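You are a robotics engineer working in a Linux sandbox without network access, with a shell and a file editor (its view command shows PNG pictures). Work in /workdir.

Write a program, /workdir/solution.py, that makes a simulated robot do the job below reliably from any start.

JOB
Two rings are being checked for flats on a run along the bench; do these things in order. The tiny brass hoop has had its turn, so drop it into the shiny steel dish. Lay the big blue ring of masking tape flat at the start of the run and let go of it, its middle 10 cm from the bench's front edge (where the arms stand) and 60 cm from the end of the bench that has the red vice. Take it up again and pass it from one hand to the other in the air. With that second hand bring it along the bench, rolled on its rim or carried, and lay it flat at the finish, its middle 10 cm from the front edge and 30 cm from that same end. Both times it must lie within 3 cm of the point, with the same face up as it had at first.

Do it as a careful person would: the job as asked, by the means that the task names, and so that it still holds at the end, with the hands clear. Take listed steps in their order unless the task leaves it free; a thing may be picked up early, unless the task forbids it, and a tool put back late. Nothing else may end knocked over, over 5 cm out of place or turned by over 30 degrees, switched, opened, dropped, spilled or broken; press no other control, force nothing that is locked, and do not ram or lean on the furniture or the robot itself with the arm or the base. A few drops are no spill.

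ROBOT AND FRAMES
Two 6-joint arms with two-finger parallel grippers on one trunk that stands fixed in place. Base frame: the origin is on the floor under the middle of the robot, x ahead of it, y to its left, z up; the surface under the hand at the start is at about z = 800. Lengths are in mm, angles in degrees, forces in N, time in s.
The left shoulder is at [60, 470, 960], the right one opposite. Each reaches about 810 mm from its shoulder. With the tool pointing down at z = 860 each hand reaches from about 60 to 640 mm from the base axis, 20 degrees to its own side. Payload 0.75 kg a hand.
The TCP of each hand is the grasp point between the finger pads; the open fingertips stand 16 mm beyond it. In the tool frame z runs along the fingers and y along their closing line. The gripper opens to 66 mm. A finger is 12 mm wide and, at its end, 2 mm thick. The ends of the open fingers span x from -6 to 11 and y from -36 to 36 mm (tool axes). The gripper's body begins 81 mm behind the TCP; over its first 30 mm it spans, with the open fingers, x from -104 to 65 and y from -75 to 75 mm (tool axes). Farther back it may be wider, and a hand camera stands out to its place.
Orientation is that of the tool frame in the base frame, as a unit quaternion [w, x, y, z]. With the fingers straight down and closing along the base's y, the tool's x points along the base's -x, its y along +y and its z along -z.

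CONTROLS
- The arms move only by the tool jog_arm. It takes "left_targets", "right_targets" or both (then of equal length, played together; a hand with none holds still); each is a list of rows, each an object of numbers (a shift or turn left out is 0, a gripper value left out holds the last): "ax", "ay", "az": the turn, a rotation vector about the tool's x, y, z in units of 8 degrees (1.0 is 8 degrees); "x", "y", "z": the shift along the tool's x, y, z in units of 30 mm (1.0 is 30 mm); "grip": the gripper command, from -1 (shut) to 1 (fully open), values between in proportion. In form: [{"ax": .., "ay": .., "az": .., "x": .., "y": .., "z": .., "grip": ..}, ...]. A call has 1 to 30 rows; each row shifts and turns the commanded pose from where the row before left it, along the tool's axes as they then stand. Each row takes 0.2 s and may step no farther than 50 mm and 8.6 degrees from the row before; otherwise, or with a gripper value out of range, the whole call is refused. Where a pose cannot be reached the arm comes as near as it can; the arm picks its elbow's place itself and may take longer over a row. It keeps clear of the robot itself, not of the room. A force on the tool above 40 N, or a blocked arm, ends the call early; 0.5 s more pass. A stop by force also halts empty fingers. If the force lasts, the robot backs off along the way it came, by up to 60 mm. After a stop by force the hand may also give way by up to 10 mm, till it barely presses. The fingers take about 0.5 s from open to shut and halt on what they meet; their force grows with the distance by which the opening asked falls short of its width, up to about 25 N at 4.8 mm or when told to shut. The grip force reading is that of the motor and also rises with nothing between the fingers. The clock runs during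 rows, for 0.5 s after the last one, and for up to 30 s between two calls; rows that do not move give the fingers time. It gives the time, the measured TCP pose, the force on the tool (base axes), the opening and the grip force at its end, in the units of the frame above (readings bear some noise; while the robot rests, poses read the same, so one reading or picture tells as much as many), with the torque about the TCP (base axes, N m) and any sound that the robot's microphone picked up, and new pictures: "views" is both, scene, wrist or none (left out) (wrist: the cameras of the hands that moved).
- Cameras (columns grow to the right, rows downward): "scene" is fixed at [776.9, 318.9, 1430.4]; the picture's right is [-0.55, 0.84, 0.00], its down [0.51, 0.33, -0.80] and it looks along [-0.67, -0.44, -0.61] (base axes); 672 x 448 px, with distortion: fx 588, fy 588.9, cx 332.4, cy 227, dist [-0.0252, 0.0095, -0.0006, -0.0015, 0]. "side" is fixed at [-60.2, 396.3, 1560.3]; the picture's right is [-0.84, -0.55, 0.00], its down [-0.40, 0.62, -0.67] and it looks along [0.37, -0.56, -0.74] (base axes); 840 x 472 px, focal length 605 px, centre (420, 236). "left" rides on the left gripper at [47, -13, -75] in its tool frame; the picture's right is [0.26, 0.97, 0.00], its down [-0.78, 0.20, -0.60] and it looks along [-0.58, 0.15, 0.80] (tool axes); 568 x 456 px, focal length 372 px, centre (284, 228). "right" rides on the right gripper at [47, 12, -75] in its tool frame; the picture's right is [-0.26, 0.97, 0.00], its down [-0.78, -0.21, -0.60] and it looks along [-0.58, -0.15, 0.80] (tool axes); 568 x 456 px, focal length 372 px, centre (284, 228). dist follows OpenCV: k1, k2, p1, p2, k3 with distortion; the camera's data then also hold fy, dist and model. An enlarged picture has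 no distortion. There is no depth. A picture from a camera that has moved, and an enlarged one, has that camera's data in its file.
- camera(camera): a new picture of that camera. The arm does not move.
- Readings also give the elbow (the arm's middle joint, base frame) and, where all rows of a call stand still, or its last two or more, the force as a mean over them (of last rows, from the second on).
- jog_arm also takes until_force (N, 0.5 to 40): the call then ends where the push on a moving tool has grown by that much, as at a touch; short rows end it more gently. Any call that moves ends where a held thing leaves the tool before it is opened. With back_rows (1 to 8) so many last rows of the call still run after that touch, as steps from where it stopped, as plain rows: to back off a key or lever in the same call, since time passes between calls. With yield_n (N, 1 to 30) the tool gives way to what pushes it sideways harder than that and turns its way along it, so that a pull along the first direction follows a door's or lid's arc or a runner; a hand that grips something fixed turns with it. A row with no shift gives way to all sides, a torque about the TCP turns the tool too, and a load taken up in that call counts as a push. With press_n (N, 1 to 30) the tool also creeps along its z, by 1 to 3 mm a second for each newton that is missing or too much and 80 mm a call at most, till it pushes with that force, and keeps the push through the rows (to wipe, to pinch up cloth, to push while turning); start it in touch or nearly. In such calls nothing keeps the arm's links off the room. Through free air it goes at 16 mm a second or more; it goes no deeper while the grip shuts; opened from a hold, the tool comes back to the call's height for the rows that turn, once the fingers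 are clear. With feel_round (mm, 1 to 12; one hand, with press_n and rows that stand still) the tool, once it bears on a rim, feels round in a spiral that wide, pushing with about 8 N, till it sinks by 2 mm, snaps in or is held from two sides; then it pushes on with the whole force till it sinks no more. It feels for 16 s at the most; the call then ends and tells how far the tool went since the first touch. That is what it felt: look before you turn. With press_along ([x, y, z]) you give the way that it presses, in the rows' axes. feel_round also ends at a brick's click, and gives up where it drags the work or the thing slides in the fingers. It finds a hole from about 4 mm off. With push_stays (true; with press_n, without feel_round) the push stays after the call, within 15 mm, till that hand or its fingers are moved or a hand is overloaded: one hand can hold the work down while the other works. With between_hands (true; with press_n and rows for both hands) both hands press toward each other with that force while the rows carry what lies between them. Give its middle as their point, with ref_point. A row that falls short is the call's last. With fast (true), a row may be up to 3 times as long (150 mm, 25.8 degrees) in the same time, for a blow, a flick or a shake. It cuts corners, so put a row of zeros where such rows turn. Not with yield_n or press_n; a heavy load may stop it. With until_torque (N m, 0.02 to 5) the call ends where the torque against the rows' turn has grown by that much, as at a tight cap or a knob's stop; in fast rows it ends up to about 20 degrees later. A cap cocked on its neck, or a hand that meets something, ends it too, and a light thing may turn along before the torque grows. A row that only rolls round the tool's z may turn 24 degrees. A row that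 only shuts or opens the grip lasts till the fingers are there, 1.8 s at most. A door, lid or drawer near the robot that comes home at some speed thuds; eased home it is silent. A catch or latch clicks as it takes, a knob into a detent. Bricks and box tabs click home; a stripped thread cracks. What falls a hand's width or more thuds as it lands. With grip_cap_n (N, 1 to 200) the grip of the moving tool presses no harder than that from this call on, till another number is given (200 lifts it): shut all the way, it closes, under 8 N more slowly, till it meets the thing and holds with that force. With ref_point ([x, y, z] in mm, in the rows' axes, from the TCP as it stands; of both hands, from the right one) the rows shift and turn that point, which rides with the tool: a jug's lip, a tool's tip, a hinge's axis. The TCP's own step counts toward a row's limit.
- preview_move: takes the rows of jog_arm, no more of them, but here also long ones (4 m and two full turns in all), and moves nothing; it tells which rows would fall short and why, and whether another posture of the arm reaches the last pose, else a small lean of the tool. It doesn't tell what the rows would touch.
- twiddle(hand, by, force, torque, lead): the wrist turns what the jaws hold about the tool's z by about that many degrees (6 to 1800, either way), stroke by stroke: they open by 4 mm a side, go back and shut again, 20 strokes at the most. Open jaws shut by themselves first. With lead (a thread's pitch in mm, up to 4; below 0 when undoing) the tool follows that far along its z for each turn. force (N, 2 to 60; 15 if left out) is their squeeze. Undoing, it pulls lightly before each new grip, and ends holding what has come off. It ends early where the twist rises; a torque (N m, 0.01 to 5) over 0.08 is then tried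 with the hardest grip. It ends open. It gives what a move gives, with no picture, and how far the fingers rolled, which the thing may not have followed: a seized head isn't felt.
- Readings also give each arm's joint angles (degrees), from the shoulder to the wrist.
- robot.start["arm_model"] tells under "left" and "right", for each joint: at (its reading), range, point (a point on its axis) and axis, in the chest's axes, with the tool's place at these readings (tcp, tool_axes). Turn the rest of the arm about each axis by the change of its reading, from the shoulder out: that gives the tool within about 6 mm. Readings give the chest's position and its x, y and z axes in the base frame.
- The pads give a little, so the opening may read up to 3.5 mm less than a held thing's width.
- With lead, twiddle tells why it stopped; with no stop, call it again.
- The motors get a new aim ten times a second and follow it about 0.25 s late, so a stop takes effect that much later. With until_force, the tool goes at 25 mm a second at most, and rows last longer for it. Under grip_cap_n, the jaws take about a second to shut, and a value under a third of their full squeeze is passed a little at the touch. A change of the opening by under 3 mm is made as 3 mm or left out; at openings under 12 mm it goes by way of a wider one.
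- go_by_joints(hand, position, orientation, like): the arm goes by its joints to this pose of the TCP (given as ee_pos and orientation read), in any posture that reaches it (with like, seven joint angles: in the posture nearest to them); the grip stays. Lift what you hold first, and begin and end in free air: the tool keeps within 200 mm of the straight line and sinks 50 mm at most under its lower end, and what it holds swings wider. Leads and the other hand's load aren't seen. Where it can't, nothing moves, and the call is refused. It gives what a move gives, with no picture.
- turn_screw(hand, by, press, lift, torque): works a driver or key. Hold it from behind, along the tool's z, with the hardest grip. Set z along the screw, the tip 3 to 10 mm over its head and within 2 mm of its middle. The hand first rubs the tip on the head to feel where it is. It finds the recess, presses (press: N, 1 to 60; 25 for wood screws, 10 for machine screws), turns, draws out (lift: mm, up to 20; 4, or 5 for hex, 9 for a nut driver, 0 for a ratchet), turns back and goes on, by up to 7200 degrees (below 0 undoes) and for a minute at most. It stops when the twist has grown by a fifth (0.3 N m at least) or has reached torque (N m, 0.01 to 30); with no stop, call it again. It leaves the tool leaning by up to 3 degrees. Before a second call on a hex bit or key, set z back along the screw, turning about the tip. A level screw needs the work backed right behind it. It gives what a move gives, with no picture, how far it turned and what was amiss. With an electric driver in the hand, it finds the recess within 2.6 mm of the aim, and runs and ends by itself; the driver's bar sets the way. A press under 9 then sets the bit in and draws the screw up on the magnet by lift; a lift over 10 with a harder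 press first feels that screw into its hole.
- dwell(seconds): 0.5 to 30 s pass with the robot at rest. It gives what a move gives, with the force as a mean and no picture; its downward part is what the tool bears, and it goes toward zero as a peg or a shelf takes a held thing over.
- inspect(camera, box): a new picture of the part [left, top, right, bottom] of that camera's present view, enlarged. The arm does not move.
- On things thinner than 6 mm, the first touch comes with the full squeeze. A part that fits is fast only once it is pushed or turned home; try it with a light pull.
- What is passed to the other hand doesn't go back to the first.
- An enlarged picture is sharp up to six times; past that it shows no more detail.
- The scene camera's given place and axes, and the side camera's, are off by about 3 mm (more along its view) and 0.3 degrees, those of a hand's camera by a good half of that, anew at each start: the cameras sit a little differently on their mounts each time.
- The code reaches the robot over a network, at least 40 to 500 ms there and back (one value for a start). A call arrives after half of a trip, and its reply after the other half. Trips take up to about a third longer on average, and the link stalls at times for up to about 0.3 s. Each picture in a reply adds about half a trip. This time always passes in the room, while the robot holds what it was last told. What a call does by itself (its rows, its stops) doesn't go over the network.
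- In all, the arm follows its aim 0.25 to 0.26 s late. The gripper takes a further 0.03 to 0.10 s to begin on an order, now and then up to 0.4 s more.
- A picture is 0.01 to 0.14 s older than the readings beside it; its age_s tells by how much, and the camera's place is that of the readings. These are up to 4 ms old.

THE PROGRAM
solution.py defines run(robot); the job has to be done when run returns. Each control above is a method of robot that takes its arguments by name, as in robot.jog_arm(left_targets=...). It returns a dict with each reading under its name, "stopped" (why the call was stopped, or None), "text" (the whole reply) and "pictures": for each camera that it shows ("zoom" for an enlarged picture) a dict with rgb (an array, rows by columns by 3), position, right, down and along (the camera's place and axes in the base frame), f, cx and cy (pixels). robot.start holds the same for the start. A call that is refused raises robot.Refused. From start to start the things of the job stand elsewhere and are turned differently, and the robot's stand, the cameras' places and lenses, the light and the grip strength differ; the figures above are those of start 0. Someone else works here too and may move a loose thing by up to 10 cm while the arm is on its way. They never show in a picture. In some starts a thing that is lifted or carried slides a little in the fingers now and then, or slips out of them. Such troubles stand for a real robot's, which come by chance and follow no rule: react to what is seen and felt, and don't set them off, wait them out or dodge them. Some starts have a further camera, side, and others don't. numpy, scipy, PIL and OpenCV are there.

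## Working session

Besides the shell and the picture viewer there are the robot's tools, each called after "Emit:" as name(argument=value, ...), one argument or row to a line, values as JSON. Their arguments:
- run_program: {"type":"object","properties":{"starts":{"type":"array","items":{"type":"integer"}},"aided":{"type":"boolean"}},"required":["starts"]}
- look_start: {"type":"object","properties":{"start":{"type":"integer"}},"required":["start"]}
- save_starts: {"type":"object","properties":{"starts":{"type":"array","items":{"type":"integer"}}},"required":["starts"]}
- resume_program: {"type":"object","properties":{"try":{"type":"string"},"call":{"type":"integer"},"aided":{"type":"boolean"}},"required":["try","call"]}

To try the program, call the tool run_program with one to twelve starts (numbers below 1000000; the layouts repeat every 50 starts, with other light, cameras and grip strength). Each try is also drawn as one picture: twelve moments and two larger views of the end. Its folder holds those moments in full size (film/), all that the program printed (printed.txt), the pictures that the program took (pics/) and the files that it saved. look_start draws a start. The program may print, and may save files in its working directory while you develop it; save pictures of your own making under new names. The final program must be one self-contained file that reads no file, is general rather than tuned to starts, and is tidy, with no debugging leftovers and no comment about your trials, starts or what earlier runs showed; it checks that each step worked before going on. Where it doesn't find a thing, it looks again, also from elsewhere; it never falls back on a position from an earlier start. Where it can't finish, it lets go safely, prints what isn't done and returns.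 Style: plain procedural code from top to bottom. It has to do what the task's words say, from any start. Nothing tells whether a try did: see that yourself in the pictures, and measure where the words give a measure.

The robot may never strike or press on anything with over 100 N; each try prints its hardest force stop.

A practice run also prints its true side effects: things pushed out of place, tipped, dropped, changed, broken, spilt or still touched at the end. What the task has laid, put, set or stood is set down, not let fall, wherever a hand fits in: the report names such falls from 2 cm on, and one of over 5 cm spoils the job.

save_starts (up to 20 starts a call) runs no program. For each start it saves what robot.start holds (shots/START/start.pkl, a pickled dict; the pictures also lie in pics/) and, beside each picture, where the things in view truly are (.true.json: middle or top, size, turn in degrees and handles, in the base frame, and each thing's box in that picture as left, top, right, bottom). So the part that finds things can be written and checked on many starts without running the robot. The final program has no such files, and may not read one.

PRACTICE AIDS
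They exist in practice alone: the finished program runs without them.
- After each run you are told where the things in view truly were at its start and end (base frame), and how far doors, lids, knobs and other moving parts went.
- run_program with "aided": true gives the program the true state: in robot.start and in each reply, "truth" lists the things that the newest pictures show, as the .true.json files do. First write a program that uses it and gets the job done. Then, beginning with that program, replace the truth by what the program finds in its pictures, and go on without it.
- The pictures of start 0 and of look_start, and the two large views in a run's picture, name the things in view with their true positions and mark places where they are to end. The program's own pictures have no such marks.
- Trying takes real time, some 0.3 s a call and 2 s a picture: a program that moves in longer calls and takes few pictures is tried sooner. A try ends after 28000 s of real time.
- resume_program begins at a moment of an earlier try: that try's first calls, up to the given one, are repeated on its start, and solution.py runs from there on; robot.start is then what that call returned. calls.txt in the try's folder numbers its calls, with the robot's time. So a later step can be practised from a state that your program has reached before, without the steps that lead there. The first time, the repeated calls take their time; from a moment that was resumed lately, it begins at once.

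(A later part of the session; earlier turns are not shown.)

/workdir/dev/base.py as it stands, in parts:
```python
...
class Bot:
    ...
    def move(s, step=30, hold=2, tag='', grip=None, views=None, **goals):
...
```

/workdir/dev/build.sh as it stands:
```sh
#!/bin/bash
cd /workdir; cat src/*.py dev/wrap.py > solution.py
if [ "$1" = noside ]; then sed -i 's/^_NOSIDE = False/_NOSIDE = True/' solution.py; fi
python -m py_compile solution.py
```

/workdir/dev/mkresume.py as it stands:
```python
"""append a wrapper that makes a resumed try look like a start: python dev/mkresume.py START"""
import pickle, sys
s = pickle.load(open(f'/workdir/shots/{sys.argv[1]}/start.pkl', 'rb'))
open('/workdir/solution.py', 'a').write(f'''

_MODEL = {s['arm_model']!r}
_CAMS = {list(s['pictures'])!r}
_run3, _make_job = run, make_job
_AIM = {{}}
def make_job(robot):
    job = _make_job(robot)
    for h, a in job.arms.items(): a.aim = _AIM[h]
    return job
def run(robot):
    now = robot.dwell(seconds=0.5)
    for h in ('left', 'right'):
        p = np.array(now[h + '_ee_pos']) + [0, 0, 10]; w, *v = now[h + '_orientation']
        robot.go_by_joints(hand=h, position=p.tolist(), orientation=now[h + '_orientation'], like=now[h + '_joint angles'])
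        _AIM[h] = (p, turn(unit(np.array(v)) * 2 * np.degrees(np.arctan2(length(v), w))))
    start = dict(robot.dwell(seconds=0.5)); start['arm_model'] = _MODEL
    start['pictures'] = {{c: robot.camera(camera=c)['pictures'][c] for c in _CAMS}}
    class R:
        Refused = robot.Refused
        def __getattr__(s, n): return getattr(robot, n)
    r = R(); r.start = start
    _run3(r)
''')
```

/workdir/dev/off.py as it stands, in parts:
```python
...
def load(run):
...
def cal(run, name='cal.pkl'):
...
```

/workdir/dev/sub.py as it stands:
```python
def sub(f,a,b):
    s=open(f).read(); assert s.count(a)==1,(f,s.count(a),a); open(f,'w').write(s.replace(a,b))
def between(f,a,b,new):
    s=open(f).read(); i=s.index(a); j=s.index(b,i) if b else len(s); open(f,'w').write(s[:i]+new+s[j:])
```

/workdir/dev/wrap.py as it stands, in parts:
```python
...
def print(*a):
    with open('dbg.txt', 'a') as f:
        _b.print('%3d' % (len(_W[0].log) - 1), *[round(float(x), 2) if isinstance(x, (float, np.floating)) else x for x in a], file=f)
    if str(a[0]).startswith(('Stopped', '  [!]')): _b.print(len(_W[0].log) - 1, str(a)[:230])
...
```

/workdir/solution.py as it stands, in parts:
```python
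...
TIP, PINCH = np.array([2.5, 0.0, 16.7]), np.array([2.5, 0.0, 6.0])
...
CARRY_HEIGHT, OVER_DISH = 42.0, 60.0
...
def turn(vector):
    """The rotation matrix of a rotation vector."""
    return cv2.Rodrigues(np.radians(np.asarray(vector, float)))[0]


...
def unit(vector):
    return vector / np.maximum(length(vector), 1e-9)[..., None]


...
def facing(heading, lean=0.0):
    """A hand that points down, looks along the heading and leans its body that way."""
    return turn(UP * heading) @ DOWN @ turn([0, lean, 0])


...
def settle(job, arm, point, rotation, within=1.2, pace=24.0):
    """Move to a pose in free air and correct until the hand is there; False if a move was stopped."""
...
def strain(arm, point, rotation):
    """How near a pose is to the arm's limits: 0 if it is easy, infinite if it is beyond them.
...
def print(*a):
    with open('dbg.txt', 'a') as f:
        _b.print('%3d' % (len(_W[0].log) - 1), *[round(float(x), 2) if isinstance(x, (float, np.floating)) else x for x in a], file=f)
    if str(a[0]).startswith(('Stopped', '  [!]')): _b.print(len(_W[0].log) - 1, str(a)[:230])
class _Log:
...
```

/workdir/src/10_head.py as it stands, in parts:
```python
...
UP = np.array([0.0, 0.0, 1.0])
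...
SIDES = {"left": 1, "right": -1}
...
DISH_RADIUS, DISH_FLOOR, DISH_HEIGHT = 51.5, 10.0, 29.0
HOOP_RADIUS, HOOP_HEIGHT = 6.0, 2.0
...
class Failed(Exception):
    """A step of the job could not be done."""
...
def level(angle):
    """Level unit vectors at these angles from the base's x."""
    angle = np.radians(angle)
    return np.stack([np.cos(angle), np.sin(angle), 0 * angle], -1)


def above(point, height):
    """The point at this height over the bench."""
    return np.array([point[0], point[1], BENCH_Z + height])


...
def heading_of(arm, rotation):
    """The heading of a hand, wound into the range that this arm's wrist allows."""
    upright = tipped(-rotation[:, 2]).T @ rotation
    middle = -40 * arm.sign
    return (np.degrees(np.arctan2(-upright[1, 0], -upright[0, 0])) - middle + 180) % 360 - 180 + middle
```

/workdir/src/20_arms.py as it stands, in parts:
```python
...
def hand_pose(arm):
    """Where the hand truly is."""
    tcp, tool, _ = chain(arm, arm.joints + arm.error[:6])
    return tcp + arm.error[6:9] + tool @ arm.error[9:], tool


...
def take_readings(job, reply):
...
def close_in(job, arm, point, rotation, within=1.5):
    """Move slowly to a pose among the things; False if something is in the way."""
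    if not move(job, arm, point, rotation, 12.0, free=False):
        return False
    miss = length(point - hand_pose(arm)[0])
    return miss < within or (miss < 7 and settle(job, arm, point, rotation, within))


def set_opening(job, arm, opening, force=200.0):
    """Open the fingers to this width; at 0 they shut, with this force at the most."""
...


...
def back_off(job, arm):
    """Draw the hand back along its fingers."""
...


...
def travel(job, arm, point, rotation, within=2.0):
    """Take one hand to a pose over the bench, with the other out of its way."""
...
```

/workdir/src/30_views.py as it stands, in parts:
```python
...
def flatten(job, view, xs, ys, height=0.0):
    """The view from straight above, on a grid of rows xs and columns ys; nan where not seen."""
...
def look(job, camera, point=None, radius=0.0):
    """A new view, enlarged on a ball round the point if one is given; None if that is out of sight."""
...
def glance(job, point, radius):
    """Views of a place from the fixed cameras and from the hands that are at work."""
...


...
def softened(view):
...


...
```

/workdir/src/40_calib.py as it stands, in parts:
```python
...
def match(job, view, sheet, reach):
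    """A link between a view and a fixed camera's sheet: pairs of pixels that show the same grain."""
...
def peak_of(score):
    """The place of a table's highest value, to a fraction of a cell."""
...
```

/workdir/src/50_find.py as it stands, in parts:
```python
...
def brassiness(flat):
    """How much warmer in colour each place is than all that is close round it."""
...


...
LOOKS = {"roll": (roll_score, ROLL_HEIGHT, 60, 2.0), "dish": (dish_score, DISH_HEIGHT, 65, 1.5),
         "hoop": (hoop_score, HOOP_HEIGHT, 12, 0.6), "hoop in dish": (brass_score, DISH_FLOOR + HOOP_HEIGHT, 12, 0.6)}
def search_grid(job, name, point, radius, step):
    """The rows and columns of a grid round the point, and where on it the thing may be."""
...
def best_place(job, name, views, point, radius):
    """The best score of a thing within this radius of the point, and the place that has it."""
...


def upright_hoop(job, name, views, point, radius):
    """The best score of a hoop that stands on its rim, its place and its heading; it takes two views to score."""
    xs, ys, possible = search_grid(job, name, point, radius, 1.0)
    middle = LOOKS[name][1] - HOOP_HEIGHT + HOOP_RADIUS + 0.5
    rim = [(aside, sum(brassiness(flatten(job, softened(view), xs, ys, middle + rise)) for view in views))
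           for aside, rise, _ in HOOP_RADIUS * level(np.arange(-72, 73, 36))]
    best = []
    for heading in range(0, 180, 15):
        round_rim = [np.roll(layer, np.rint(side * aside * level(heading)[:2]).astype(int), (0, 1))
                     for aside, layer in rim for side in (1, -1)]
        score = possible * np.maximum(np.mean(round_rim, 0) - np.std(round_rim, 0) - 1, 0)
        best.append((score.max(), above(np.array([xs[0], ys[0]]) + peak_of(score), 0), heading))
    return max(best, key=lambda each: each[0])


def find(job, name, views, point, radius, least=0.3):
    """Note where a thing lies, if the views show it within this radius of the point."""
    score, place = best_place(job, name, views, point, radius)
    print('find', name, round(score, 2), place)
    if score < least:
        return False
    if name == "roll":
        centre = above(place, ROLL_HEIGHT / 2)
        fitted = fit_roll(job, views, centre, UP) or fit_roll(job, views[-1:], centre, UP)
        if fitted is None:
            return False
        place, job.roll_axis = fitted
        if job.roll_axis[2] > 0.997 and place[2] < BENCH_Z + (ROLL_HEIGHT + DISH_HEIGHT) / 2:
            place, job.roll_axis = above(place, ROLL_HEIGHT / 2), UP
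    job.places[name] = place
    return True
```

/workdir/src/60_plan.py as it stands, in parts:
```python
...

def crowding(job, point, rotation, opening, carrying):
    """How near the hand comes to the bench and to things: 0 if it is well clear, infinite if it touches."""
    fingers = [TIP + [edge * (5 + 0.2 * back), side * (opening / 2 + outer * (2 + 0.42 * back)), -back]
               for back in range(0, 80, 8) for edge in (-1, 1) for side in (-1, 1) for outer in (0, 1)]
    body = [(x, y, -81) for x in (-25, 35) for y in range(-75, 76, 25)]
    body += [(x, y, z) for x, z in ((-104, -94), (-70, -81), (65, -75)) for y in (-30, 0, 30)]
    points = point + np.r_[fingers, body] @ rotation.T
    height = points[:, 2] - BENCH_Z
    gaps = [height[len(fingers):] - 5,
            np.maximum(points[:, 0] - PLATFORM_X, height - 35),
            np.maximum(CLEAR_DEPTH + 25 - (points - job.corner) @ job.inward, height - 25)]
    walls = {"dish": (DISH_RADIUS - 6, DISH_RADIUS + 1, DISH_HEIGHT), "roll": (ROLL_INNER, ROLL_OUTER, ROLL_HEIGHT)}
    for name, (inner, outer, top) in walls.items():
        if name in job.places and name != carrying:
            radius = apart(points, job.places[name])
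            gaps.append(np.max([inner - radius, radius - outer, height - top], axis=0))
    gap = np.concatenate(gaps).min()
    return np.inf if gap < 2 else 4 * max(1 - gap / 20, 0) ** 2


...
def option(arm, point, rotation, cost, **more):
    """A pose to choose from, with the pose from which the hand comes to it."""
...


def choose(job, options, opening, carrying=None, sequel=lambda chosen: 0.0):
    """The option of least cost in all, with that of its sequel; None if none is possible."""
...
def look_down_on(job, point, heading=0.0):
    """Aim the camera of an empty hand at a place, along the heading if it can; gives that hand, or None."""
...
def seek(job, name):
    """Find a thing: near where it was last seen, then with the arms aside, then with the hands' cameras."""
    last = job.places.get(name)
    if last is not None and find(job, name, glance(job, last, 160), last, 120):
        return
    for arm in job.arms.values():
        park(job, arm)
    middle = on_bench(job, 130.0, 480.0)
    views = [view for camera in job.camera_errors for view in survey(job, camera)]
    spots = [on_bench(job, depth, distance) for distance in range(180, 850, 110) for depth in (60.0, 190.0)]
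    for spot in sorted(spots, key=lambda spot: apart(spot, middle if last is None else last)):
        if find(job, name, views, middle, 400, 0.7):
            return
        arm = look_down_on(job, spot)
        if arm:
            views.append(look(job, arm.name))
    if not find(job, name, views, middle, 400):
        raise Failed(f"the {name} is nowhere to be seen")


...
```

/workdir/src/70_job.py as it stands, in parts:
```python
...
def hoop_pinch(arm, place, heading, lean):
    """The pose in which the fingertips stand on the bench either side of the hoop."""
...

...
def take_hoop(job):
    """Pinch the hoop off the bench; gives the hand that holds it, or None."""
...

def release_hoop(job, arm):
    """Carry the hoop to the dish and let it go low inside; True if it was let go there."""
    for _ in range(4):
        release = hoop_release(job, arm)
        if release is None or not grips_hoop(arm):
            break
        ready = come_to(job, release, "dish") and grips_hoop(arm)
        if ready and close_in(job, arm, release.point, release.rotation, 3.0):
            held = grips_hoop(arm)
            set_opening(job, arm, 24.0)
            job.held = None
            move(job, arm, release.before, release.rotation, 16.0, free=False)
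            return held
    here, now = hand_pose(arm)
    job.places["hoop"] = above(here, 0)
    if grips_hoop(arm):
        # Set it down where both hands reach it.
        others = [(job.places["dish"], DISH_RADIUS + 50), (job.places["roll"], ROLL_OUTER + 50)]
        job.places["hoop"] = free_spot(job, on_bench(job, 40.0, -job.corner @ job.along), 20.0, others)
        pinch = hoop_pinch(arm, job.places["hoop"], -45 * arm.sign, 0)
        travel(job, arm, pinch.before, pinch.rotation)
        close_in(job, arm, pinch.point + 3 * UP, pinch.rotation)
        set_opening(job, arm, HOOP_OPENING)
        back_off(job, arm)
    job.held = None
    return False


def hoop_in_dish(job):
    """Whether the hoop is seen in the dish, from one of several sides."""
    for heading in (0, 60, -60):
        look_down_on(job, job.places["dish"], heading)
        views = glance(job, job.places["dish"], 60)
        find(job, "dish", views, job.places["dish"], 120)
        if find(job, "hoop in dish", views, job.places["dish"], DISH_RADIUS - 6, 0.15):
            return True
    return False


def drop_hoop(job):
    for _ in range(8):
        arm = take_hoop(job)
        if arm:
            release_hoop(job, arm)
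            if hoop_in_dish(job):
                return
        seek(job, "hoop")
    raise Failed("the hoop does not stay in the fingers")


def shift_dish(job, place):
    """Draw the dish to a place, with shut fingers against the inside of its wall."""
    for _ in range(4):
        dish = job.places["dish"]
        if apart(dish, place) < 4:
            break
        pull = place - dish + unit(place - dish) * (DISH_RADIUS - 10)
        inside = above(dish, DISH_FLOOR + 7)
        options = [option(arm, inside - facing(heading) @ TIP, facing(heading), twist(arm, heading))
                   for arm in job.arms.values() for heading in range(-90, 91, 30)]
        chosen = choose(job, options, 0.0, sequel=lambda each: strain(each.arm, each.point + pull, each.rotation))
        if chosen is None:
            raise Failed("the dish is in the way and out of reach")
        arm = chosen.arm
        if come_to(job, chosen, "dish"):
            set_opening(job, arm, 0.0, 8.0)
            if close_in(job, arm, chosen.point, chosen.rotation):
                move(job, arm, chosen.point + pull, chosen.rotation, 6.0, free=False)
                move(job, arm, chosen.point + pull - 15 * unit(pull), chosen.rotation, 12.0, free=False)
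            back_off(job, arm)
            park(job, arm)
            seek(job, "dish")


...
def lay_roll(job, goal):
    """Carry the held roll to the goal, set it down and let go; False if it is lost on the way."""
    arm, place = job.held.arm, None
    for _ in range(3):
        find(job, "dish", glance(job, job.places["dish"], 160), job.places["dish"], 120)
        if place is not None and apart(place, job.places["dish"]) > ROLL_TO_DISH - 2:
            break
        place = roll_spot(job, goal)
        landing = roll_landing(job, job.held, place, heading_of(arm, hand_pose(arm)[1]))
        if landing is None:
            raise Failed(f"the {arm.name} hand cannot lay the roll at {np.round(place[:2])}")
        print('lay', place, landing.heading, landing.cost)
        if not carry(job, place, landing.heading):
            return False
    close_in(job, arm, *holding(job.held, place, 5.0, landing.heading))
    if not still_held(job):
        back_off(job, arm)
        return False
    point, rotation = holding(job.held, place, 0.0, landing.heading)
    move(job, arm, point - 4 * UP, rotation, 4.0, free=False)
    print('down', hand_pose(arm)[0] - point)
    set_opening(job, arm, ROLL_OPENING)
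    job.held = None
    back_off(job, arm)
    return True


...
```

```bash
cd /workdir && python - <<'EOF'
exec(open('dev/sub.py').read())
between('src/50_find.py','def upright_hoop(','def find(','''def upright_hoop(job, name, views, point, radius):
    """The best score of a hoop that stands on its rim, its place and its heading; it takes two views to score."""
    xs, ys, possible = search_grid(job, name, point, radius, 1.0)
    middle = LOOKS[name][1] - HOOP_HEIGHT + HOOP_RADIUS + 0.5
    asides, rises, _ = HOOP_RADIUS * level(np.arange(-72, 73, 36)).T
    layers = [sum(brassiness(flatten(job, softened(view), xs, ys, middle + rise)) for view in views) for rise in rises]

    def either_side(layer, shift):
        return [np.roll(layer, side * np.rint(shift[:2]).astype(int), (0, 1)) for side in (1, -1)]

    best = []
    for heading in range(0, 180, 15):
        rim = np.concatenate([either_side(layer, aside * level(heading)) for layer, aside in zip(layers, asides)])
        beyond = np.max(either_side(layers[2], 2 * HOOP_RADIUS * level(heading)), axis=0)
        score = possible * np.maximum(rim.mean(0) - rim.std(0) - beyond - 1, 0)
        best.append((score.max(), above(np.array([xs[0], ys[0]]) + peak_of(score), 0), heading))
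    return max(best, key=lambda each: each[0])


def find_on_rim(job, name, views, point, radius):
    """Note where the hoop is, if the views show it on its rim within this radius of the point."""
    score, place, _ = upright_hoop(job, name, views, point, radius)
    print('on rim', name, round(score, 2), place)
    if score > 0.5:
        job.places[name] = place
    return score > 0.5


''')
sub('src/60_plan.py','''    if not find(job, name, views, middle, 400):
        raise''','''    if not (find(job, name, views, middle, 400) or name == "hoop" and find_on_rim(job, name, views, middle, 400)):
        raise''')
sub('src/70_job.py','''def release_hoop(job, arm):''','''def topple_hoop(job):
    """See whether the hoop stands on its rim, and if so push it over with shut fingers."""
    place = job.places["hoop"]
    views = glance(job, place, 50)
    for heading in (60, -60):
        arm = look_down_on(job, place, heading)
        if arm:
            views.append(look(job, arm.name))
    flat_score = best_place(job, "hoop", views, place, 35)[0]
    score, place, heading = upright_hoop(job, "hoop", views, place, 35)
    print('topple', score, flat_score, place, heading)
    if score <= flat_score:
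        return
    options = []
    for way in level(np.array([heading + 90, heading - 90])):
        poses = [hoop_pinch(arm, place - 15 * way, heading + turned, lean) for arm in job.arms.values()
                 for turned in (90, -90, 0, 180) for lean in (0, -18, -35)]
        options += [option(each.arm, each.point + 7 * UP, each.rotation, each.cost + 1 - way @ job.inward, way=way)
                    for each in poses]
    push = choose(job, options, 0.0, sequel=lambda each: crowding(job, each.point + 22 * each.way, each.rotation, 0.0))
    if push and travel(job, push.arm, push.before, push.rotation):
        set_opening(job, push.arm, 0.0, 8.0)
        if close_in(job, push.arm, push.point, push.rotation):
            move(job, push.arm, push.point + 18 * push.way, push.rotation, 3.0, free=False)
        back_off(job, push.arm)
        set_opening(job, push.arm, 66.0)


def release_hoop(job, arm):''')
sub('src/60_plan.py','def crowding(job, point, rotation, opening, carrying):','def crowding(job, point, rotation, opening, carrying=None):')
between('src/70_job.py','def hoop_in_dish(job):','def shift_dish(','''def hoop_in_dish(job):
    """Whether the hoop is seen in the dish, from one of several sides."""
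    earlier = []
    for heading in (0, 60, -60):
        look_down_on(job, job.places["dish"], heading)
        views = glance(job, job.places["dish"], 60)
        find(job, "dish", views, job.places["dish"], 120)
        if find(job, "hoop in dish", views, job.places["dish"], DISH_RADIUS - 6, 0.15):
            return True
        earlier = [view for view in earlier if view.camera in SIDES] + views
    return find_on_rim(job, "hoop in dish", earlier, job.places["dish"], DISH_RADIUS - 4)


def drop_hoop(job):
    for _ in range(8):
        arm = take_hoop(job)
        if arm:
            release_hoop(job, arm)
            if hoop_in_dish(job):
                return
        else:
            topple_hoop(job)
        seek(job, "hoop")
    raise Failed("the hoop does not stay in the fingers")


''')
EOF
python dev/t_stand3.py runs/024_start38 runs/025_* | grep -v "dish [af]" | cut -c1-120; dev/build.sh && python dev/mkresume.py 38
```

```text
runs/024_start38 [ 404. -130.  807.]
  fixed      n=12 upright 0.42 [ 402.6 -131.3] 135 flat 0.43 [ 407.1 -129.2] 2.5s dish 141 roll 119
  all        n=23 upright 3.19 [ 402.7 -131.7] 135 flat 0.52 [ 406.1 -129.6] 3.7s dish 141 roll 118
  near       n=23 upright 3.19 [ 402.7 -131.7] 135 flat 0.51 [ 406.1 -129.6] 0.3s dish 141 roll 118
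  [7, 13]    n= 2 upright 0.42 [ 402.6 -131.3] 135 flat 0.43 [ 406.8 -129.2] 0.0s dish 141 roll 119
  [7, 45]    n= 2 upright 0.12 [ 403. -132.] 135 flat 0.16 [ 399.9 -132.1] 0.0s dish 141 roll 118
  [7, 48, 52] n= 3 upright 1.35 [ 402.4 -131.4] 135 flat 0.16 [ 399.9 -132.1] 0.0s dish 141 roll 119
  [7, 56, 48, 52] n= 4 upright 1.97 [ 402.6 -131.7] 135 flat 0.16 [ 399.9 -132.1] 0.1s dish 141 roll 118
  [13, 56, 48, 52] n= 4 upright 2.38 [ 402.3 -131.7] 135 flat 0.43 [ 406.8 -129.2] 0.1s dish 141 roll 118
  [56, 48, 52] n= 3 upright 1.39 [ 402.2 -131.7] 135 flat 0.00 [ 362. -172.] 0.0s dish 141 roll 118
  [7, 13, 56, 48, 52] n= 5 upright 2.92 [ 402.6 -131.6] 135 flat 0.43 [ 406.8 -129.2] 0.1s dish 141 roll 118
  [56]       n= 1 upright 0.00 [ 362. -172.] 0 flat 0.00 [ 362. -172.] 0.0s dish 197 roll 111
  [7]        n= 1 upright 0.00 [ 362. -172.] 0 flat 0.16 [ 399.9 -132.1] 0.0s dish 197 roll 111
runs/025_start36 [476.  10. 801.]
  fixed      n=10 upright 0.95 [ 562.  -278.6] 105 flat 1.00 [478.1  12.3] 2.0s dish 225 roll 63
  all        n=21 upright 0.96 [ 562.  -278.7] 105 flat 3.30 [477.4  12.6] 3.4s dish 225 roll 63
  near       n=21 upright 0.27 [472.    9.9] 135 flat 3.27 [477.4  12.6] 0.2s dish 131 roll 281
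runs/025_start39 [266.  38. 801.]
  fixed      n= 9 upright 0.00 [ 154. -442.] 0 flat 0.44 [268.3  39.7] 1.8s dish 402 roll 322
  all        n=20 upright 0.36 [271.8  40.9] 105 flat 2.65 [267.4  39.6] 2.8s dish 100 roll 280
  near       n=20 upright 0.36 [271.8  40.9] 105 flat 2.63 [267.4  39.6] 0.3s dish 100 roll 280
runs/025_start72 [ 311. -182.  801.]
  fixed      n=11 upright 1.08 [ 409.  -215.7] 45 flat 1.05 [ 310.3 -182. ] 1.9s dish 206 roll 36
  all        n=22 upright 1.11 [ 410.5 -214.9] 45 flat 2.17 [ 310.1 -181.3] 3.0s dish 205 roll 35
  near       n=22 upright 0.00 [ 269. -224.] 0 flat 2.16 [ 310.1 -181.3] 0.4s dish 299 roll 165
runs/025_start81 [313.  34. 801.]
  fixed      n=11 upright 0.00 [ 154. -442.] 0 flat 0.97 [314.9  33.3] 1.8s dish 474 roll 371
  all        n=22 upright 0.23 [ 406.  -182.3] 60 flat 2.70 [314.1  34.4] 3.4s dish 156 roll 38
  near       n=22 upright 0.16 [320.  35.] 120 flat 2.73 [314.1  34.4] 0.3s dish 90 roll 266
runs/025_start84 [ 367. -184.  801.]
  fixed      n=11 upright 0.39 [ 506. -207.] 90 flat 0.96 [ 364.5 -184.5] 1.8s dish 230 roll 59
  all        n=22 upright 0.28 [ 505. -211.] 30 flat 1.93 [ 364.3 -184.4] 3.2s dish 234 roll 59
  near       n=22 upright 0.10 [ 368.  -180.4] 135 flat 1.91 [ 364.2 -184.3] 0.3s dish 213 roll 83
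runs/025_start87 [223.  24. 801.]
  fixed      n=10 upright 0.44 [368.  -66.3] 120 flat 1.24 [223.8  25.9] 1.5s dish 51 roll 168
  all        n=21 upright 1.01 [ 456. -243.] 60 flat 2.52 [223.3  25.9] 2.1s dish 222 roll 62
  near       n=21 upright 0.46 [227.9  26. ] 90 flat 2.51 [223.3  25.9] 0.3s dish 131 roll 307
```

Emit:
resume_program(
  try="020_start38",
  call=72,
  aided=true,
)

```text
start 38: the program ran to its end; ended at 768 s after 278 calls; force stops 0; side effects: none; picture: runs/026_start38/film.png
truly, at the start (base frame, mm): mast hoop middle [287.0, -167.0, 801.0], turned -12.0 degrees; parts dish top [480.0, -14.0, 810.0], turned -111.0 degrees; masking tape middle [450.0, -240.0, 812.0], turned -90.0 degrees; bench front strip top [370.0, -550.0, 800.0], turned -90.0 degrees; steel parts dish middle [480.0, -14.0, 815.0], turned -111.0 degrees; vice knob middle [546.0, 240.0, 830.0], turned to 0.0 degrees (shut 0.0, open 2160.0); pin vice middle [571.0, -409.0, 810.0], turned -22.0 degrees; glue tube cap middle [586.0, -379.0, 810.0], turned -141.0 degrees; marker cap middle [605.0, -324.0, 807.0], turned 156.0 degrees; vice jaw middle [613.0, 240.0, 844.0], slid to 0.0 (shut 0.0, open 18.0); steel rule middle [611.0, -330.0, 803.0], turned 151.0 degrees; glue tube middle [598.0, -394.0, 807.0], turned -141.0 degrees; pencil middle [675.0, -100.0, 804.0], turned -86.0 degrees; flat marker middle [657.0, -347.0, 807.0], turned 156.0 degrees; lime strip middle [656.0, -368.0, 804.0], turned 151.0 degrees; black bottle cap middle [639.0, -425.0, 807.0], turned -90.0 degrees
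truly, at the end (base frame, mm): mast hoop middle [477.0, -15.0, 811.0], turned 10.0 degrees; parts dish top [480.0, -14.0, 810.0], turned -111.0 degrees; masking tape middle [342.0, 98.0, 812.0], turned -118.0 degrees; bench front strip top [370.0, -550.0, 800.0], turned -90.0 degrees
truly, parts that move: vice knob turns from 0 (shut) to 2160 (open) degrees: 0 at the start, 0 to 0 on the way, 0 at the end; vice jaw slides from 0 (shut) to 18 (open) mm: 0 at the start, 0 to 0 on the way, 0 at the end; sanding disc turns from 0 (shut) to 360 (open) degrees: 0 at the start, 0 to 0 on the way, 0 at the end; sander switch turns from -12 (shut) to 12 (open) degrees: -12 at the start, -12 to -12 on the way, -12 at the end
cpu 165 s
```

```bash
cd /workdir; grep -v -E "held|corner" runs/026_start38/dbg.txt | cut -c1-130 | head -45; python - <<'EOF'
import pickle
log=pickle.load(open('/workdir/runs/026_start38/log.pkl','rb')); last=None
for i,(n,k,r) in enumerate(log):
    t=r.get('truth')
    if t:
        for x in (t['things'] if isinstance(t,dict) else t):
            if 'hoop' in x['name']:
                s=(x['centre'],x.get('tilt'))
                if s!=last: print(i,s); last=s
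EOF
```

```text
 36 vice 6732.0 7020
 40 find dish 4.01 [478.6 -14.5 800. ]
 40 find roll 15.01 [ 448.2 -241.6  800. ]
 40 find hoop 0.51 [ 406.4 -129.6  800. ]
 54 find hoop 0.43 [ 407.6 -129.   800. ]
 57 find hoop 0.43 [ 407.6 -129.   800. ]
 59 find hoop 0.43 [ 407.6 -129.   800. ]
 61 find hoop 0.43 [ 407.6 -129.   800. ]
 63 find hoop 0.43 [ 407.6 -129.   800. ]
 65 find hoop 0.43 [ 407.6 -129.   800. ]
 67 find hoop 0.59 [ 406.3 -129.3  800. ]
 71 find hoop 0.59 [ 406.3 -129.3  800. ]
 73 find hoop 0.59 [ 406.3 -129.3  800. ]
 77 find hoop 0.59 [ 406.3 -129.3  800. ]
 79 find hoop 0.59 [ 406.3 -129.3  800. ]
 82 find hoop 0.59 [ 406.3 -129.3  800. ]
 84 find hoop 0.59 [ 406.3 -129.3  800. ]
 87 find hoop 0.59 [ 406.3 -129.3  800. ]
 89 find hoop 0.59 [ 406.3 -129.3  800. ]
 89 pinch right 0 0 1.82
 96 find hoop 0.0 [ 386.3 -149.3  800. ]
105 topple 3.2 0.4 [ 402.5 -131.7  800. ] 135
119 find hoop 1.28 [ 406.2 -126.6  800. ]
119 pinch right 0 0 1.82
125 find hoop 0.52 [ 405.  -125.7  800. ]
128 find hoop 0.51 [ 404.7 -126.1  800. ]
129 touch [-0.5  0.2 -1.7]
130 opening 12.0
136 find dish 0.89 [479.4 -14.5 800. ]
146 find dish 1.45 [479.8 -15.5 800. ]
146 find hoop in dish 1.1 [475.2 -17.2 800. ]
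146 Done: dropping the hoop into the dish.
146 take right 30 0 1 0.0
151 find roll 10.12 [ 448.4 -241.9  800. ]
159 find roll 7.56 [ 448.3 -241.8  800. ]
168 find dish 1.28 [478.4 -14.8 800. ]
168 lay [ 339.  -201.6  800. ] 29.93 0.0
168 way [ 447.9 -242.8  853.6] [ 339.  -201.6  800. ] 8
175 find dish 1.27 [478.2 -15.1 800. ]
185 down [-0.5  0.1 -1.5]
190 find roll 9.66 [ 339.4 -201.3  800. ]
190 lies 0.09 [0. 0. 1.]
190 Done: laying the roll at the start.
190 take right -90 35.0 -1 0.34
195 find roll 11.31 [ 339.1 -201.6  800. ]
0 ([404.0, -130.0, 807.0], 90)
114 ([409.0, -125.0, 801.0], 180)
131 ([406.0, -126.0, 858.0], 180)
132 ([472.0, -21.0, 854.0], 169)
133 ([476.0, -16.0, 863.0], 168)
137 ([474.0, -18.0, 815.0], 168)
138 ([474.0, -17.0, 816.0], 168)
139 ([476.0, -16.0, 818.0], 168)
140 ([477.0, -15.0, 811.0], 180)
```

```bash
cd /workdir && cat > dev/inject4.py <<'EOF'

# ---- injected: stand the hoop on its rim in the dish, then look for it there
_seek = seek
def seek(job, name):
    if name != 'hoop': return _seek(job, name)
def drop_hoop(job):
    p = above((403, -131), 0); views = glance(job, p, 50)
    for heading in (60, -60):
        arm = look_down_on(job, p, heading); views.append(look(job, arm.name))
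    s, p, h = upright_hoop(job, 'hoop', views, p, 30)
    print('empty dish', hoop_in_dish(job))
    arm = job.arms['right']
    pinch = hoop_pinch(arm, p, h - 90, 0)
    set_opening(job, arm, 22.0)
    travel(job, arm, pinch.before, pinch.rotation)
    close_in(job, arm, pinch.point + 18 * UP, pinch.rotation)
    close_in(job, arm, pinch.point + 2.5 * UP, pinch.rotation)
    set_opening(job, arm, 0.0, 7.0); print('opening', arm.opening)
    move(job, arm, pinch.point + OVER_DISH * UP, pinch.rotation, 12.0, free=False)
    put = hoop_pinch(arm, job.places['dish'] + [-8, 5, 0], h - 90, 0)
    settle(job, arm, put.point + OVER_DISH * UP, put.rotation)
    close_in(job, arm, put.point + 16 * UP, put.rotation)
    move(job, arm, put.point + 11.5 * UP, put.rotation, 3.0, free=False)
    set_opening(job, arm, 20.0)
    move(job, arm, put.point + OVER_DISH * UP, put.rotation, 6.0, free=False)
    print('in dish', hoop_in_dish(job))
    global find
    _find = find
    find = lambda job, name, *a: _find(job, name, *a) and name != 'hoop in dish'
    print('in dish, rim only', hoop_in_dish(job))
    raise Failed('of a test')
EOF
dev/build.sh && cat dev/inject4.py >> solution.py && python dev/mkresume.py 38 && python -m py_compile solution.py
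cat > dev/hooplog.py <<'EOF'
import pickle,sys
log=pickle.load(open(sys.argv[1]+'/log.pkl','rb')); last=None
for i,(n,k,r) in enumerate(log):
    t=r.get('truth')
    if t:
        for x in (t['things'] if isinstance(t,dict) else t):
            if (sys.argv[2] if len(sys.argv)>2 else 'hoop') in x['name']:
                s=(x.get('centre',x.get('top')),x.get('tilt'))
                if s!=last: print(i,s); last=s
EOF
```

```text
(no output)
```

Emit:
resume_program(
  try="020_start38",
  call=72,
  aided=true,
)

```text
start 38: the program ran to its end; ended at 420 s after 85 calls; force stops 0; side effects: none; picture: runs/027_start38/film.png
truly, at the start (base frame, mm): mast hoop middle [287.0, -167.0, 801.0], turned -12.0 degrees; parts dish top [480.0, -14.0, 810.0], turned -111.0 degrees; masking tape middle [450.0, -240.0, 812.0], turned -90.0 degrees; bench front strip top [370.0, -550.0, 800.0], turned -90.0 degrees; steel parts dish middle [480.0, -14.0, 815.0], turned -111.0 degrees; vice knob middle [546.0, 240.0, 830.0], turned to 0.0 degrees (shut 0.0, open 2160.0); pin vice middle [571.0, -409.0, 810.0], turned -22.0 degrees; glue tube cap middle [586.0, -379.0, 810.0], turned -141.0 degrees; marker cap middle [605.0, -324.0, 807.0], turned 156.0 degrees; vice jaw middle [613.0, 240.0, 844.0], slid to 0.0 (shut 0.0, open 18.0); steel rule middle [611.0, -330.0, 803.0], turned 151.0 degrees; glue tube middle [598.0, -394.0, 807.0], turned -141.0 degrees; pencil middle [675.0, -100.0, 804.0], turned -86.0 degrees; flat marker middle [657.0, -347.0, 807.0], turned 156.0 degrees; lime strip middle [656.0, -368.0, 804.0], turned 151.0 degrees; black bottle cap middle [639.0, -425.0, 807.0], turned -90.0 degrees
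truly, at the end (base frame, mm): mast hoop middle [403.0, -130.0, 807.0], turned -45.0 degrees; parts dish top [480.0, -14.0, 810.0], turned -111.0 degrees; masking tape middle [450.0, -240.0, 812.0], turned -90.0 degrees; bench front strip top [370.0, -550.0, 800.0], turned -90.0 degrees
truly, parts that move: vice knob turns from 0 (shut) to 2160 (open) degrees: 0 at the start, 0 to 0 on the way, 0 at the end; vice jaw slides from 0 (shut) to 18 (open) mm: 0 at the start, 0 to 0 on the way, 0 at the end; sanding disc turns from 0 (shut) to 360 (open) degrees: 0 at the start, 0 to 0 on the way, 0 at the end
72 ('Stopped because the right hand cannot reach [473.  -9. 877.]. Not done: dropping the hoop into the dish; laying the roll at the start; passing the roll from hand to hand; laying the roll at the finish; the last check.',)
cpu 79 s
```

```bash
cd /workdir && r=$(ls -d runs/*_start38 | tail -1); echo $r; grep -v -E "held|corner" $r/dbg.txt | cut -c1-130; python dev/hooplog.py $r
```

```text
runs/027_start38
 36 vice 6723.0 7002
 40 find dish 4.02 [478.6 -14.6 800. ]
 40 find roll 15.07 [ 448.2 -241.7  800. ]
 40 find hoop 0.53 [ 406.3 -129.6  800. ]
 54 find dish 1.48 [478.7 -15.1 800. ]
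 54 find hoop in dish 0.03 [509.2  -0.7 800. ]
 58 find dish 1.41 [478.5 -15.6 800. ]
 58 find hoop in dish 0.0 [508.6  -1.2 800. ]
 62 find dish 1.44 [479.7 -15.6 800. ]
 62 find hoop in dish 0.0 [422.2 -73.1 800. ]
 62 on rim hoop in dish 0.0 [420.2 -75.1 800. ]
 62 empty dish False
 71 opening 12.5
 72 Stopped because the right hand cannot reach [473.  -9. 877.]. Not done: dropping the hoop into the dish; laying the roll at th
0 ([404.0, -130.0, 807.0], 90)
72 ([403.0, -130.0, 865.0], 90)
74 ([403.0, -130.0, 807.0], 90)
```

```bash
cd /workdir && python - <<'EOF'
exec(open('dev/sub.py').read())
sub('dev/inject4.py',"""    put = hoop_pinch(arm, job.places['dish'] + [-8, 5, 0], h - 90, 0)
""","""    R = turn(-24 * level(47 + 90)) @ facing(47 - 90)
    put = option(arm, job.places['dish'] + [-8, -8, 0] - R @ TIP, R, 0)
""")
sub('dev/inject4.py',"    print('empty dish', hoop_in_dish(job))\n","")
sub('dev/inject4.py',"11.5 * UP","12.5 * UP")
EOF
dev/build.sh && cat dev/inject4.py >> solution.py && python dev/mkresume.py 38 && python -m py_compile solution.py
```

```text
(no output)
```

Emit:
resume_program(
  try="020_start38",
  call=72,
  aided=true,
)

```text
start 38: the program ran to its end; ended at 450 s after 104 calls; force stops 0; side effects: none; picture: runs/028_start38/film.png
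truly, at the start (base frame, mm): mast hoop middle [287.0, -167.0, 801.0], turned -12.0 degrees; parts dish top [480.0, -14.0, 810.0], turned -111.0 degrees; masking tape middle [450.0, -240.0, 812.0], turned -90.0 degrees; bench front strip top [370.0, -550.0, 800.0], turned -90.0 degrees; steel parts dish middle [480.0, -14.0, 815.0], turned -111.0 degrees; vice knob middle [546.0, 240.0, 830.0], turned to 0.0 degrees (shut 0.0, open 2160.0); pin vice middle [571.0, -409.0, 810.0], turned -22.0 degrees; glue tube cap middle [586.0, -379.0, 810.0], turned -141.0 degrees; marker cap middle [605.0, -324.0, 807.0], turned 156.0 degrees; vice jaw middle [613.0, 240.0, 844.0], slid to 0.0 (shut 0.0, open 18.0); steel rule middle [611.0, -330.0, 803.0], turned 151.0 degrees; glue tube middle [598.0, -394.0, 807.0], turned -141.0 degrees; pencil middle [675.0, -100.0, 804.0], turned -86.0 degrees; flat marker middle [657.0, -347.0, 807.0], turned 156.0 degrees; lime strip middle [656.0, -368.0, 804.0], turned 151.0 degrees; black bottle cap middle [639.0, -425.0, 807.0], turned -90.0 degrees
truly, at the end (base frame, mm): mast hoop middle [403.0, -129.0, 806.0], turned -45.0 degrees; parts dish top [476.0, -18.0, 810.0], turned -111.0 degrees; masking tape middle [450.0, -240.0, 812.0], turned -90.0 degrees; bench front strip top [370.0, -550.0, 800.0], turned -90.0 degrees
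truly, parts that move: vice knob turns from 0 (shut) to 2160 (open) degrees: 0 at the start, 0 to 0 on the way, 0 at the end; vice jaw slides from 0 (shut) to 18 (open) mm: 0 at the start, 0 to 0 on the way, 0 at the end; sanding disc turns from 0 (shut) to 360 (open) degrees: 0 at the start, 0 to 0 on the way, 0 at the end; sander switch turns from -12 (shut) to 12 (open) degrees: -12 at the start, -12 to -12 on the way, -12 at the end
91 ('Stopped because of a test. Not done: dropping the hoop into the dish; laying the roll at the start; passing the roll from hand to hand; laying the roll at the finish; the last check.',)
cpu 79 s
```

```bash
cd /workdir && r=$(ls -d runs/*_start38 | tail -1); echo $r; grep -v -E "held|corner" $r/dbg.txt | cut -c1-130; python dev/hooplog.py $r
```

```text
runs/028_start38
 36 vice 6444.0 6732
 40 find dish 4.1 [478.6 -14.7 800. ]
 40 find roll 15.33 [ 448.3 -241.7  800. ]
 40 find hoop 0.53 [ 406.4 -129.7  800. ]
 58 opening 0.0
 71 find dish 1.45 [476.  -19.7 800. ]
 71 find hoop in dish 0.0 [418.5 -77.2 800. ]
 75 find dish 1.35 [473.6 -20.3 800. ]
 75 find hoop in dish 0.0 [416.1 -77.8 800. ]
 79 find dish 1.45 [475.  -19.4 800. ]
 79 find hoop in dish 0.0 [417.5 -76.9 800. ]
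 79 on rim hoop in dish 0.0 [415.5 -78.9 800. ]
 79 in dish False
 83 find dish 1.52 [475.8 -19.7 800. ]
 83 find hoop in dish 0.0 [418.3 -77.2 800. ]
 87 find dish 1.41 [474.  -20.1 800. ]
 87 find hoop in dish 0.0 [416.5 -77.6 800. ]
 91 find dish 1.48 [475.3 -19.4 800. ]
 91 find hoop in dish 0.0 [417.8 -76.9 800. ]
 91 on rim hoop in dish 0.0 [415.8 -78.9 800. ]
 91 in dish, rim only False
 91 Stopped because of a test. Not done: dropping the hoop into the dish; laying the roll at the start; passing the roll from hand
0 ([404.0, -130.0, 807.0], 90)
58 ([403.0, -129.0, 806.0], 90)
```

```bash
cd /workdir && cat > dev/t_pose.py <<'EOF'
exec(open('/workdir/dev/off.py').read())
job,V,T=cal(sys.argv[1])
for i in range(int(sys.argv[2]),int(sys.argv[3])):
    n,k,r=job.log[i]
    if n!='jog_arm': print(i,n,k.get('camera')); continue
    take_readings(job,r); h='left' if 'left_targets' in k else 'right'; a=job.arms[h]; p,R=hand_pose(a)
    print(i,h,len(k[h+'_targets']),'tip',p+R@TIP,'heading %.0f'%heading_of(a,R),'open',a.opening,r[h+'_wrist_force'],r['stopped'])
EOF
python dev/t_pose.py runs/028_start38 44 62; python dev/t_pose.py runs/027_start38 63 73
```

```text
44 left 30 tip [ 253.9  437.8 1182.4] heading -19 open 65.9 [3.5, -1.7, -8.4] None
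45 left 3 tip [ 253.7  438.1 1182.8] heading -20 open 65.9 [3.2, -2.8, -8.9] None
46 right 30 tip [ 356.1 -163.9  909.4] heading 60 open 65.7 [-16.4, -17.6, -2.9] None
47 inspect right
48 right 30 tip [392.6 -80.3 903.7] heading -56 open 65.7 [9.4, 7.2, 3.5] None
49 right 6 tip [394.4 -78.2 903.4] heading -60 open 65.7 [0.9, 0.5, 2.0] None
50 inspect right
51 right 4 tip [394.3 -77.7 903.8] heading -60 open 21.7 [-1.9, 0.2, 0.7] None
52 right 30 tip [ 402.2 -131.9  848.8] heading 45 open 21.7 [14.2, 12.3, 0.1] None
53 right 2 tip [ 402.2 -131.9  848.6] heading 45 open 21.7 [14.2, 12.5, -0.3] None
54 right 4 tip [ 400.1 -132.9  848.8] heading 45 open 21.7 [7.5, 8.7, -5.7] None
55 right 4 tip [ 402.6 -131.8  856.5] heading 45 open 21.7 [18.3, 15.7, -2.7] None
56 right 9 tip [ 405.2 -129.3  830. ] heading 45 open 21.7 [3.3, 3.2, 7.0] None
57 right 7 tip [ 404.8 -129.7  812.8] heading 45 open 21.7 [-2.6, -2.6, 1.8] None
58 right 4 tip [ 404.3 -130.5  811.7] heading 45 open 0.0 [3.3, 3.0, 4.4] None
59 right 10 tip [ 403.3 -131.5  860.5] heading 45 open 0.0 [-2.4, -1.3, -9.1] None
60 right 27 tip [469.6 -24.1 859.9] heading -43 open 0.0 [-14.4, -15.8, 0.9] None
61 right 4 tip [471.2 -22.4 860.6] heading -43 open 0.0 [-16.0, -17.0, -0.6] None
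63 right 4 tip [390.4 -42.3 891.9] heading 30 open 21.7 [-12.2, -16.7, -3.0] None
64 right 10 tip [ 401.1 -132.4  846.6] heading 45 open 21.7 [16.5, 16.8, -2.3] None
65 right 4 tip [ 403.2 -131.5  855.6] heading 45 open 21.7 [2.0, 2.2, -7.4] None
66 right 8 tip [ 401.7 -132.8  813.3] heading 46 open 21.7 [3.5, 3.2, 5.6] None
67 right 4 tip [ 403.6 -132.3  818.1] heading 45 open 21.7 [6.5, 6.4, -7.3] None
68 right 6 tip [ 400.8 -132.3  798.7] heading 45 open 21.7 [2.9, 2.4, 5.8] None
69 right 4 tip [ 401.3 -132.6  801.7] heading 45 open 21.7 [-1.7, 0.3, -9.3] None
70 right 4 tip [ 403.1 -130.9  801.7] heading 45 open 21.7 [-15.3, -14.0, 1.9] None
71 right 4 tip [ 403.1 -130.9  801.8] heading 45 open 12.5 [-6.6, -8.0, 2.7] None
72 right 11 tip [ 402.5 -131.2  860.3] heading 45 open 12.5 [-0.5, -1.6, -9.9] None
```

```bash
cd /workdir && python - <<'EOF'
import glob,re,numpy as np
np.set_printoptions(precision=1,suppress=True,linewidth=200)
for key in ('down','touch'):
    z=[]
    for f in sorted(glob.glob('runs/*/dbg.txt')):
        if f<'runs/011': continue
        for l in open(f):
            m=re.match(r'\s*(\d+) '+key+r' \[(.*)\]',l)
            if m: z.append((float(m.group(2).split()[2]),f[5:-8],m.group(1)))
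    z.sort(); print(key,len(z),np.percentile([a[0] for a in z],[0,5,25,50,75,95,100]),z[-6:])
EOF
```

```text
down 74 [-1.5 -0.7 -0.3  0.1  0.4  0.8  1.7] [(0.8, '021_start38', '169'), (0.8, '025_start39', '239'), (0.8, '026_start38', '252'), (0.9, '012_start10', '148'), (0.9, '013_start50', '221'), (1.7, '011_start15', '156')]
touch 44 [-2.1 -1.7 -1.  -0.8 -0.3  0.5  1.3] [(0.3, '013_start50', '59'), (0.3, '025_start84', '86'), (0.4, '021_start38', '52'), (0.5, '025_start87', '47'), (0.7, '012_start5', '40'), (1.3, '025_start36', '50')]
```

```bash
cd /workdir && python - <<'EOF'
exec(open('dev/sub.py').read())
sub('src/70_job.py',"""    move(job, arm, point - 4 * UP, rotation, 4.0, free=False)
    print('down', hand_pose(arm)[0] - point)
""","""    for beyond in (4, 9, 14):
        # The joints' friction may hold the roll a little short of the bench.
        move(job, arm, point - beyond * UP, rotation, 4.0, free=False)
        print('down', hand_pose(arm)[0] - point)
        if not 2.5 < hand_pose(arm)[0][2] - point[2] < 12:
            break
""")
between('dev/inject4.py',"    close_in(job, arm, pinch.point + 18","    set_opening(job, arm, 0.0, 7.0)","""    settle(job, arm, pinch.point + 22 * UP, pinch.rotation)
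    settle(job, arm, pinch.point + 10 * UP, pinch.rotation)
    settle(job, arm, pinch.point + 2.5 * UP, pinch.rotation)
""")
sub('dev/inject4.py',"[-8, -8, 0]","[0, 0, 0]")
sub('dev/inject4.py',"turn(-24 *","turn(-15 *")
sub('dev/inject4.py',"    close_in(job, arm, put.point + 16 * UP, put.rotation)\n","    settle(job, arm, put.point + 30 * UP, put.rotation)\n    settle(job, arm, put.point + 18 * UP, put.rotation)\n")
EOF
dev/build.sh && cat dev/inject4.py >> solution.py && python dev/mkresume.py 38 && python -m py_compile solution.py
```

```text
(no output)
```

Emit:
resume_program(
  try="020_start38",
  call=72,
  aided=true,
)

```text
start 38: the program ran to its end; ended at 464 s after 118 calls; force stops 0; side effects: none; picture: runs/029_start38/film.png
truly, at the start (base frame, mm): mast hoop middle [287.0, -167.0, 801.0], turned -12.0 degrees; parts dish top [480.0, -14.0, 810.0], turned -111.0 degrees; masking tape middle [450.0, -240.0, 812.0], turned -90.0 degrees; bench front strip top [370.0, -550.0, 800.0], turned -90.0 degrees; steel parts dish middle [480.0, -14.0, 815.0], turned -111.0 degrees; vice knob middle [546.0, 240.0, 830.0], turned to 0.0 degrees (shut 0.0, open 2160.0); pin vice middle [571.0, -409.0, 810.0], turned -22.0 degrees; glue tube cap middle [586.0, -379.0, 810.0], turned -141.0 degrees; marker cap middle [605.0, -324.0, 807.0], turned 156.0 degrees; vice jaw middle [613.0, 240.0, 844.0], slid to 0.0 (shut 0.0, open 18.0); steel rule middle [611.0, -330.0, 803.0], turned 151.0 degrees; glue tube middle [598.0, -394.0, 807.0], turned -141.0 degrees; pencil middle [675.0, -100.0, 804.0], turned -86.0 degrees; flat marker middle [657.0, -347.0, 807.0], turned 156.0 degrees; lime strip middle [656.0, -368.0, 804.0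], turned 151.0 degrees; black bottle cap middle [639.0, -425.0, 807.0], turned -90.0 degrees
truly, at the end (base frame, mm): mast hoop middle [478.0, -12.0, 816.0], turned -133.0 degrees; parts dish top [480.0, -14.0, 810.0], turned -111.0 degrees; masking tape middle [450.0, -240.0, 812.0], turned -90.0 degrees; bench front strip top [370.0, -550.0, 800.0], turned -90.0 degrees
truly, parts that move: vice knob turns from 0 (shut) to 2160 (open) degrees: 0 at the start, 0 to 0 on the way, 0 at the end; vice jaw slides from 0 (shut) to 18 (open) mm: 0 at the start, 0 to 0 on the way, 0 at the end; sanding disc turns from 0 (shut) to 360 (open) degrees: 0 at the start, 0 to 0 on the way, 0 at the end; sander switch turns from -12 (shut) to 12 (open) degrees: -12 at the start, -12 to -12 on the way, -12 at the end
105 ('Stopped because of a test. Not done: dropping the hoop into the dish; laying the roll at the start; passing the roll from hand to hand; laying the roll at the finish; the last check.',)
cpu 77 s
```

```bash
cd /workdir && r=$(ls -d runs/*_start38 | tail -1); echo $r; grep -v -E "held|corner" $r/dbg.txt | cut -c1-130; python dev/hooplog.py $r
```

```text
runs/029_start38
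 36 vice 6975.0 7263
 40 find dish 4.13 [478.6 -14.7 800. ]
 40 find roll 14.95 [ 448.1 -241.7  800. ]
 40 find hoop 0.47 [ 406.4 -129.7  800. ]
 61 opening 12.5
 85 find dish 1.44 [478.5 -15.3 800. ]
 85 find hoop in dish 0.0 [421.  -72.8 800. ]
 89 find dish 1.35 [479.2 -16.9 800. ]
 89 find hoop in dish 0.0 [479.2  -4.8 800. ]
 93 find dish 1.42 [479.5 -15.9 800. ]
 93 find hoop in dish 0.0 [422.  -73.4 800. ]
 93 on rim hoop in dish 3.43 [477.  -14.3 800. ]
 93 in dish True
 97 find dish 1.45 [479.5 -16.  800. ]
 97 find hoop in dish 0.0 [422.  -73.5 800. ]
101 find dish 1.42 [478.8 -16.5 800. ]
101 find hoop in dish 0.01 [479.1  -5.  800. ]
105 find dish 1.5 [479.3 -16.1 800. ]
105 find hoop in dish 0.0 [421.8 -73.6 800. ]
105 on rim hoop in dish 3.23 [477.2 -14.3 800. ]
105 in dish, rim only True
105 Stopped because of a test. Not done: dropping the hoop into the dish; laying the roll at the start; passing the roll from hand
0 ([404.0, -130.0, 807.0], 90)
61 ([405.0, -130.0, 806.0], 90)
62 ([405.0, -129.0, 863.0], 90)
63 ([479.0, -14.0, 855.0], 90)
64 ([479.0, -13.0, 854.0], 90)
65 ([478.0, -12.0, 858.0], 90)
66 ([478.0, -13.0, 861.0], 90)
67 ([480.0, -12.0, 864.0], 90)
68 ([481.0, -10.0, 839.0], 90)
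69 ([478.0, -13.0, 829.0], 90)
70 ([479.0, -13.0, 831.0], 90)
72 ([481.0, -10.0, 839.0], 90)
73 ([479.0, -12.0, 823.0], 90)
74 ([479.0, -13.0, 818.0], 90)
75 ([480.0, -12.0, 822.0], 90)
76 ([480.0, -11.0, 822.0], 90)
77 ([481.0, -11.0, 822.0], 90)
78 ([478.0, -12.0, 816.0], 90)
```

```bash
cd /workdir; cat > dev/inject5.py <<'EOF'

# ---- injected: the hoop falls, tilted, somewhere on its way
_release = release_hoop; _n = [0]; _rng = np.random.default_rng()
def release_hoop(job, arm):
    _n[0] += 1
    if _n[0] <= 3:
        here, now = hand_pose(arm); dish = job.places['dish']
        d = _rng.uniform(58, 85) if _n[0] < 3 else _rng.uniform(20, 50)
        for _ in range(50):
            R = now @ turn([0, _rng.uniform(-45, 30), 0])
            p = above(dish + d * unit(above(here, 0) - dish + _rng.normal(0, 25, 3) * [1, 1, 0]), 58) - R @ TIP
            if strain(arm, p, R) < 3 and crowding(job, p, R, 24.0) < 2: break
        settle(job, arm, p, R, 5.0)
        print('INJECT drop', d, p + R @ TIP)
        set_opening(job, arm, 24.0); set_opening(job, arm, 0.0, 18.0)
    return _release(job, arm)
def bring_roll(job, arm, goal): raise Failed('of a test')
EOF
dev/build.sh && cat dev/inject5.py >> solution.py && sed -i "s/str(a)\[:230\]/str(a)[:90]/" solution.py && python -m py_compile solution.py
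```

```text
(no output)
```

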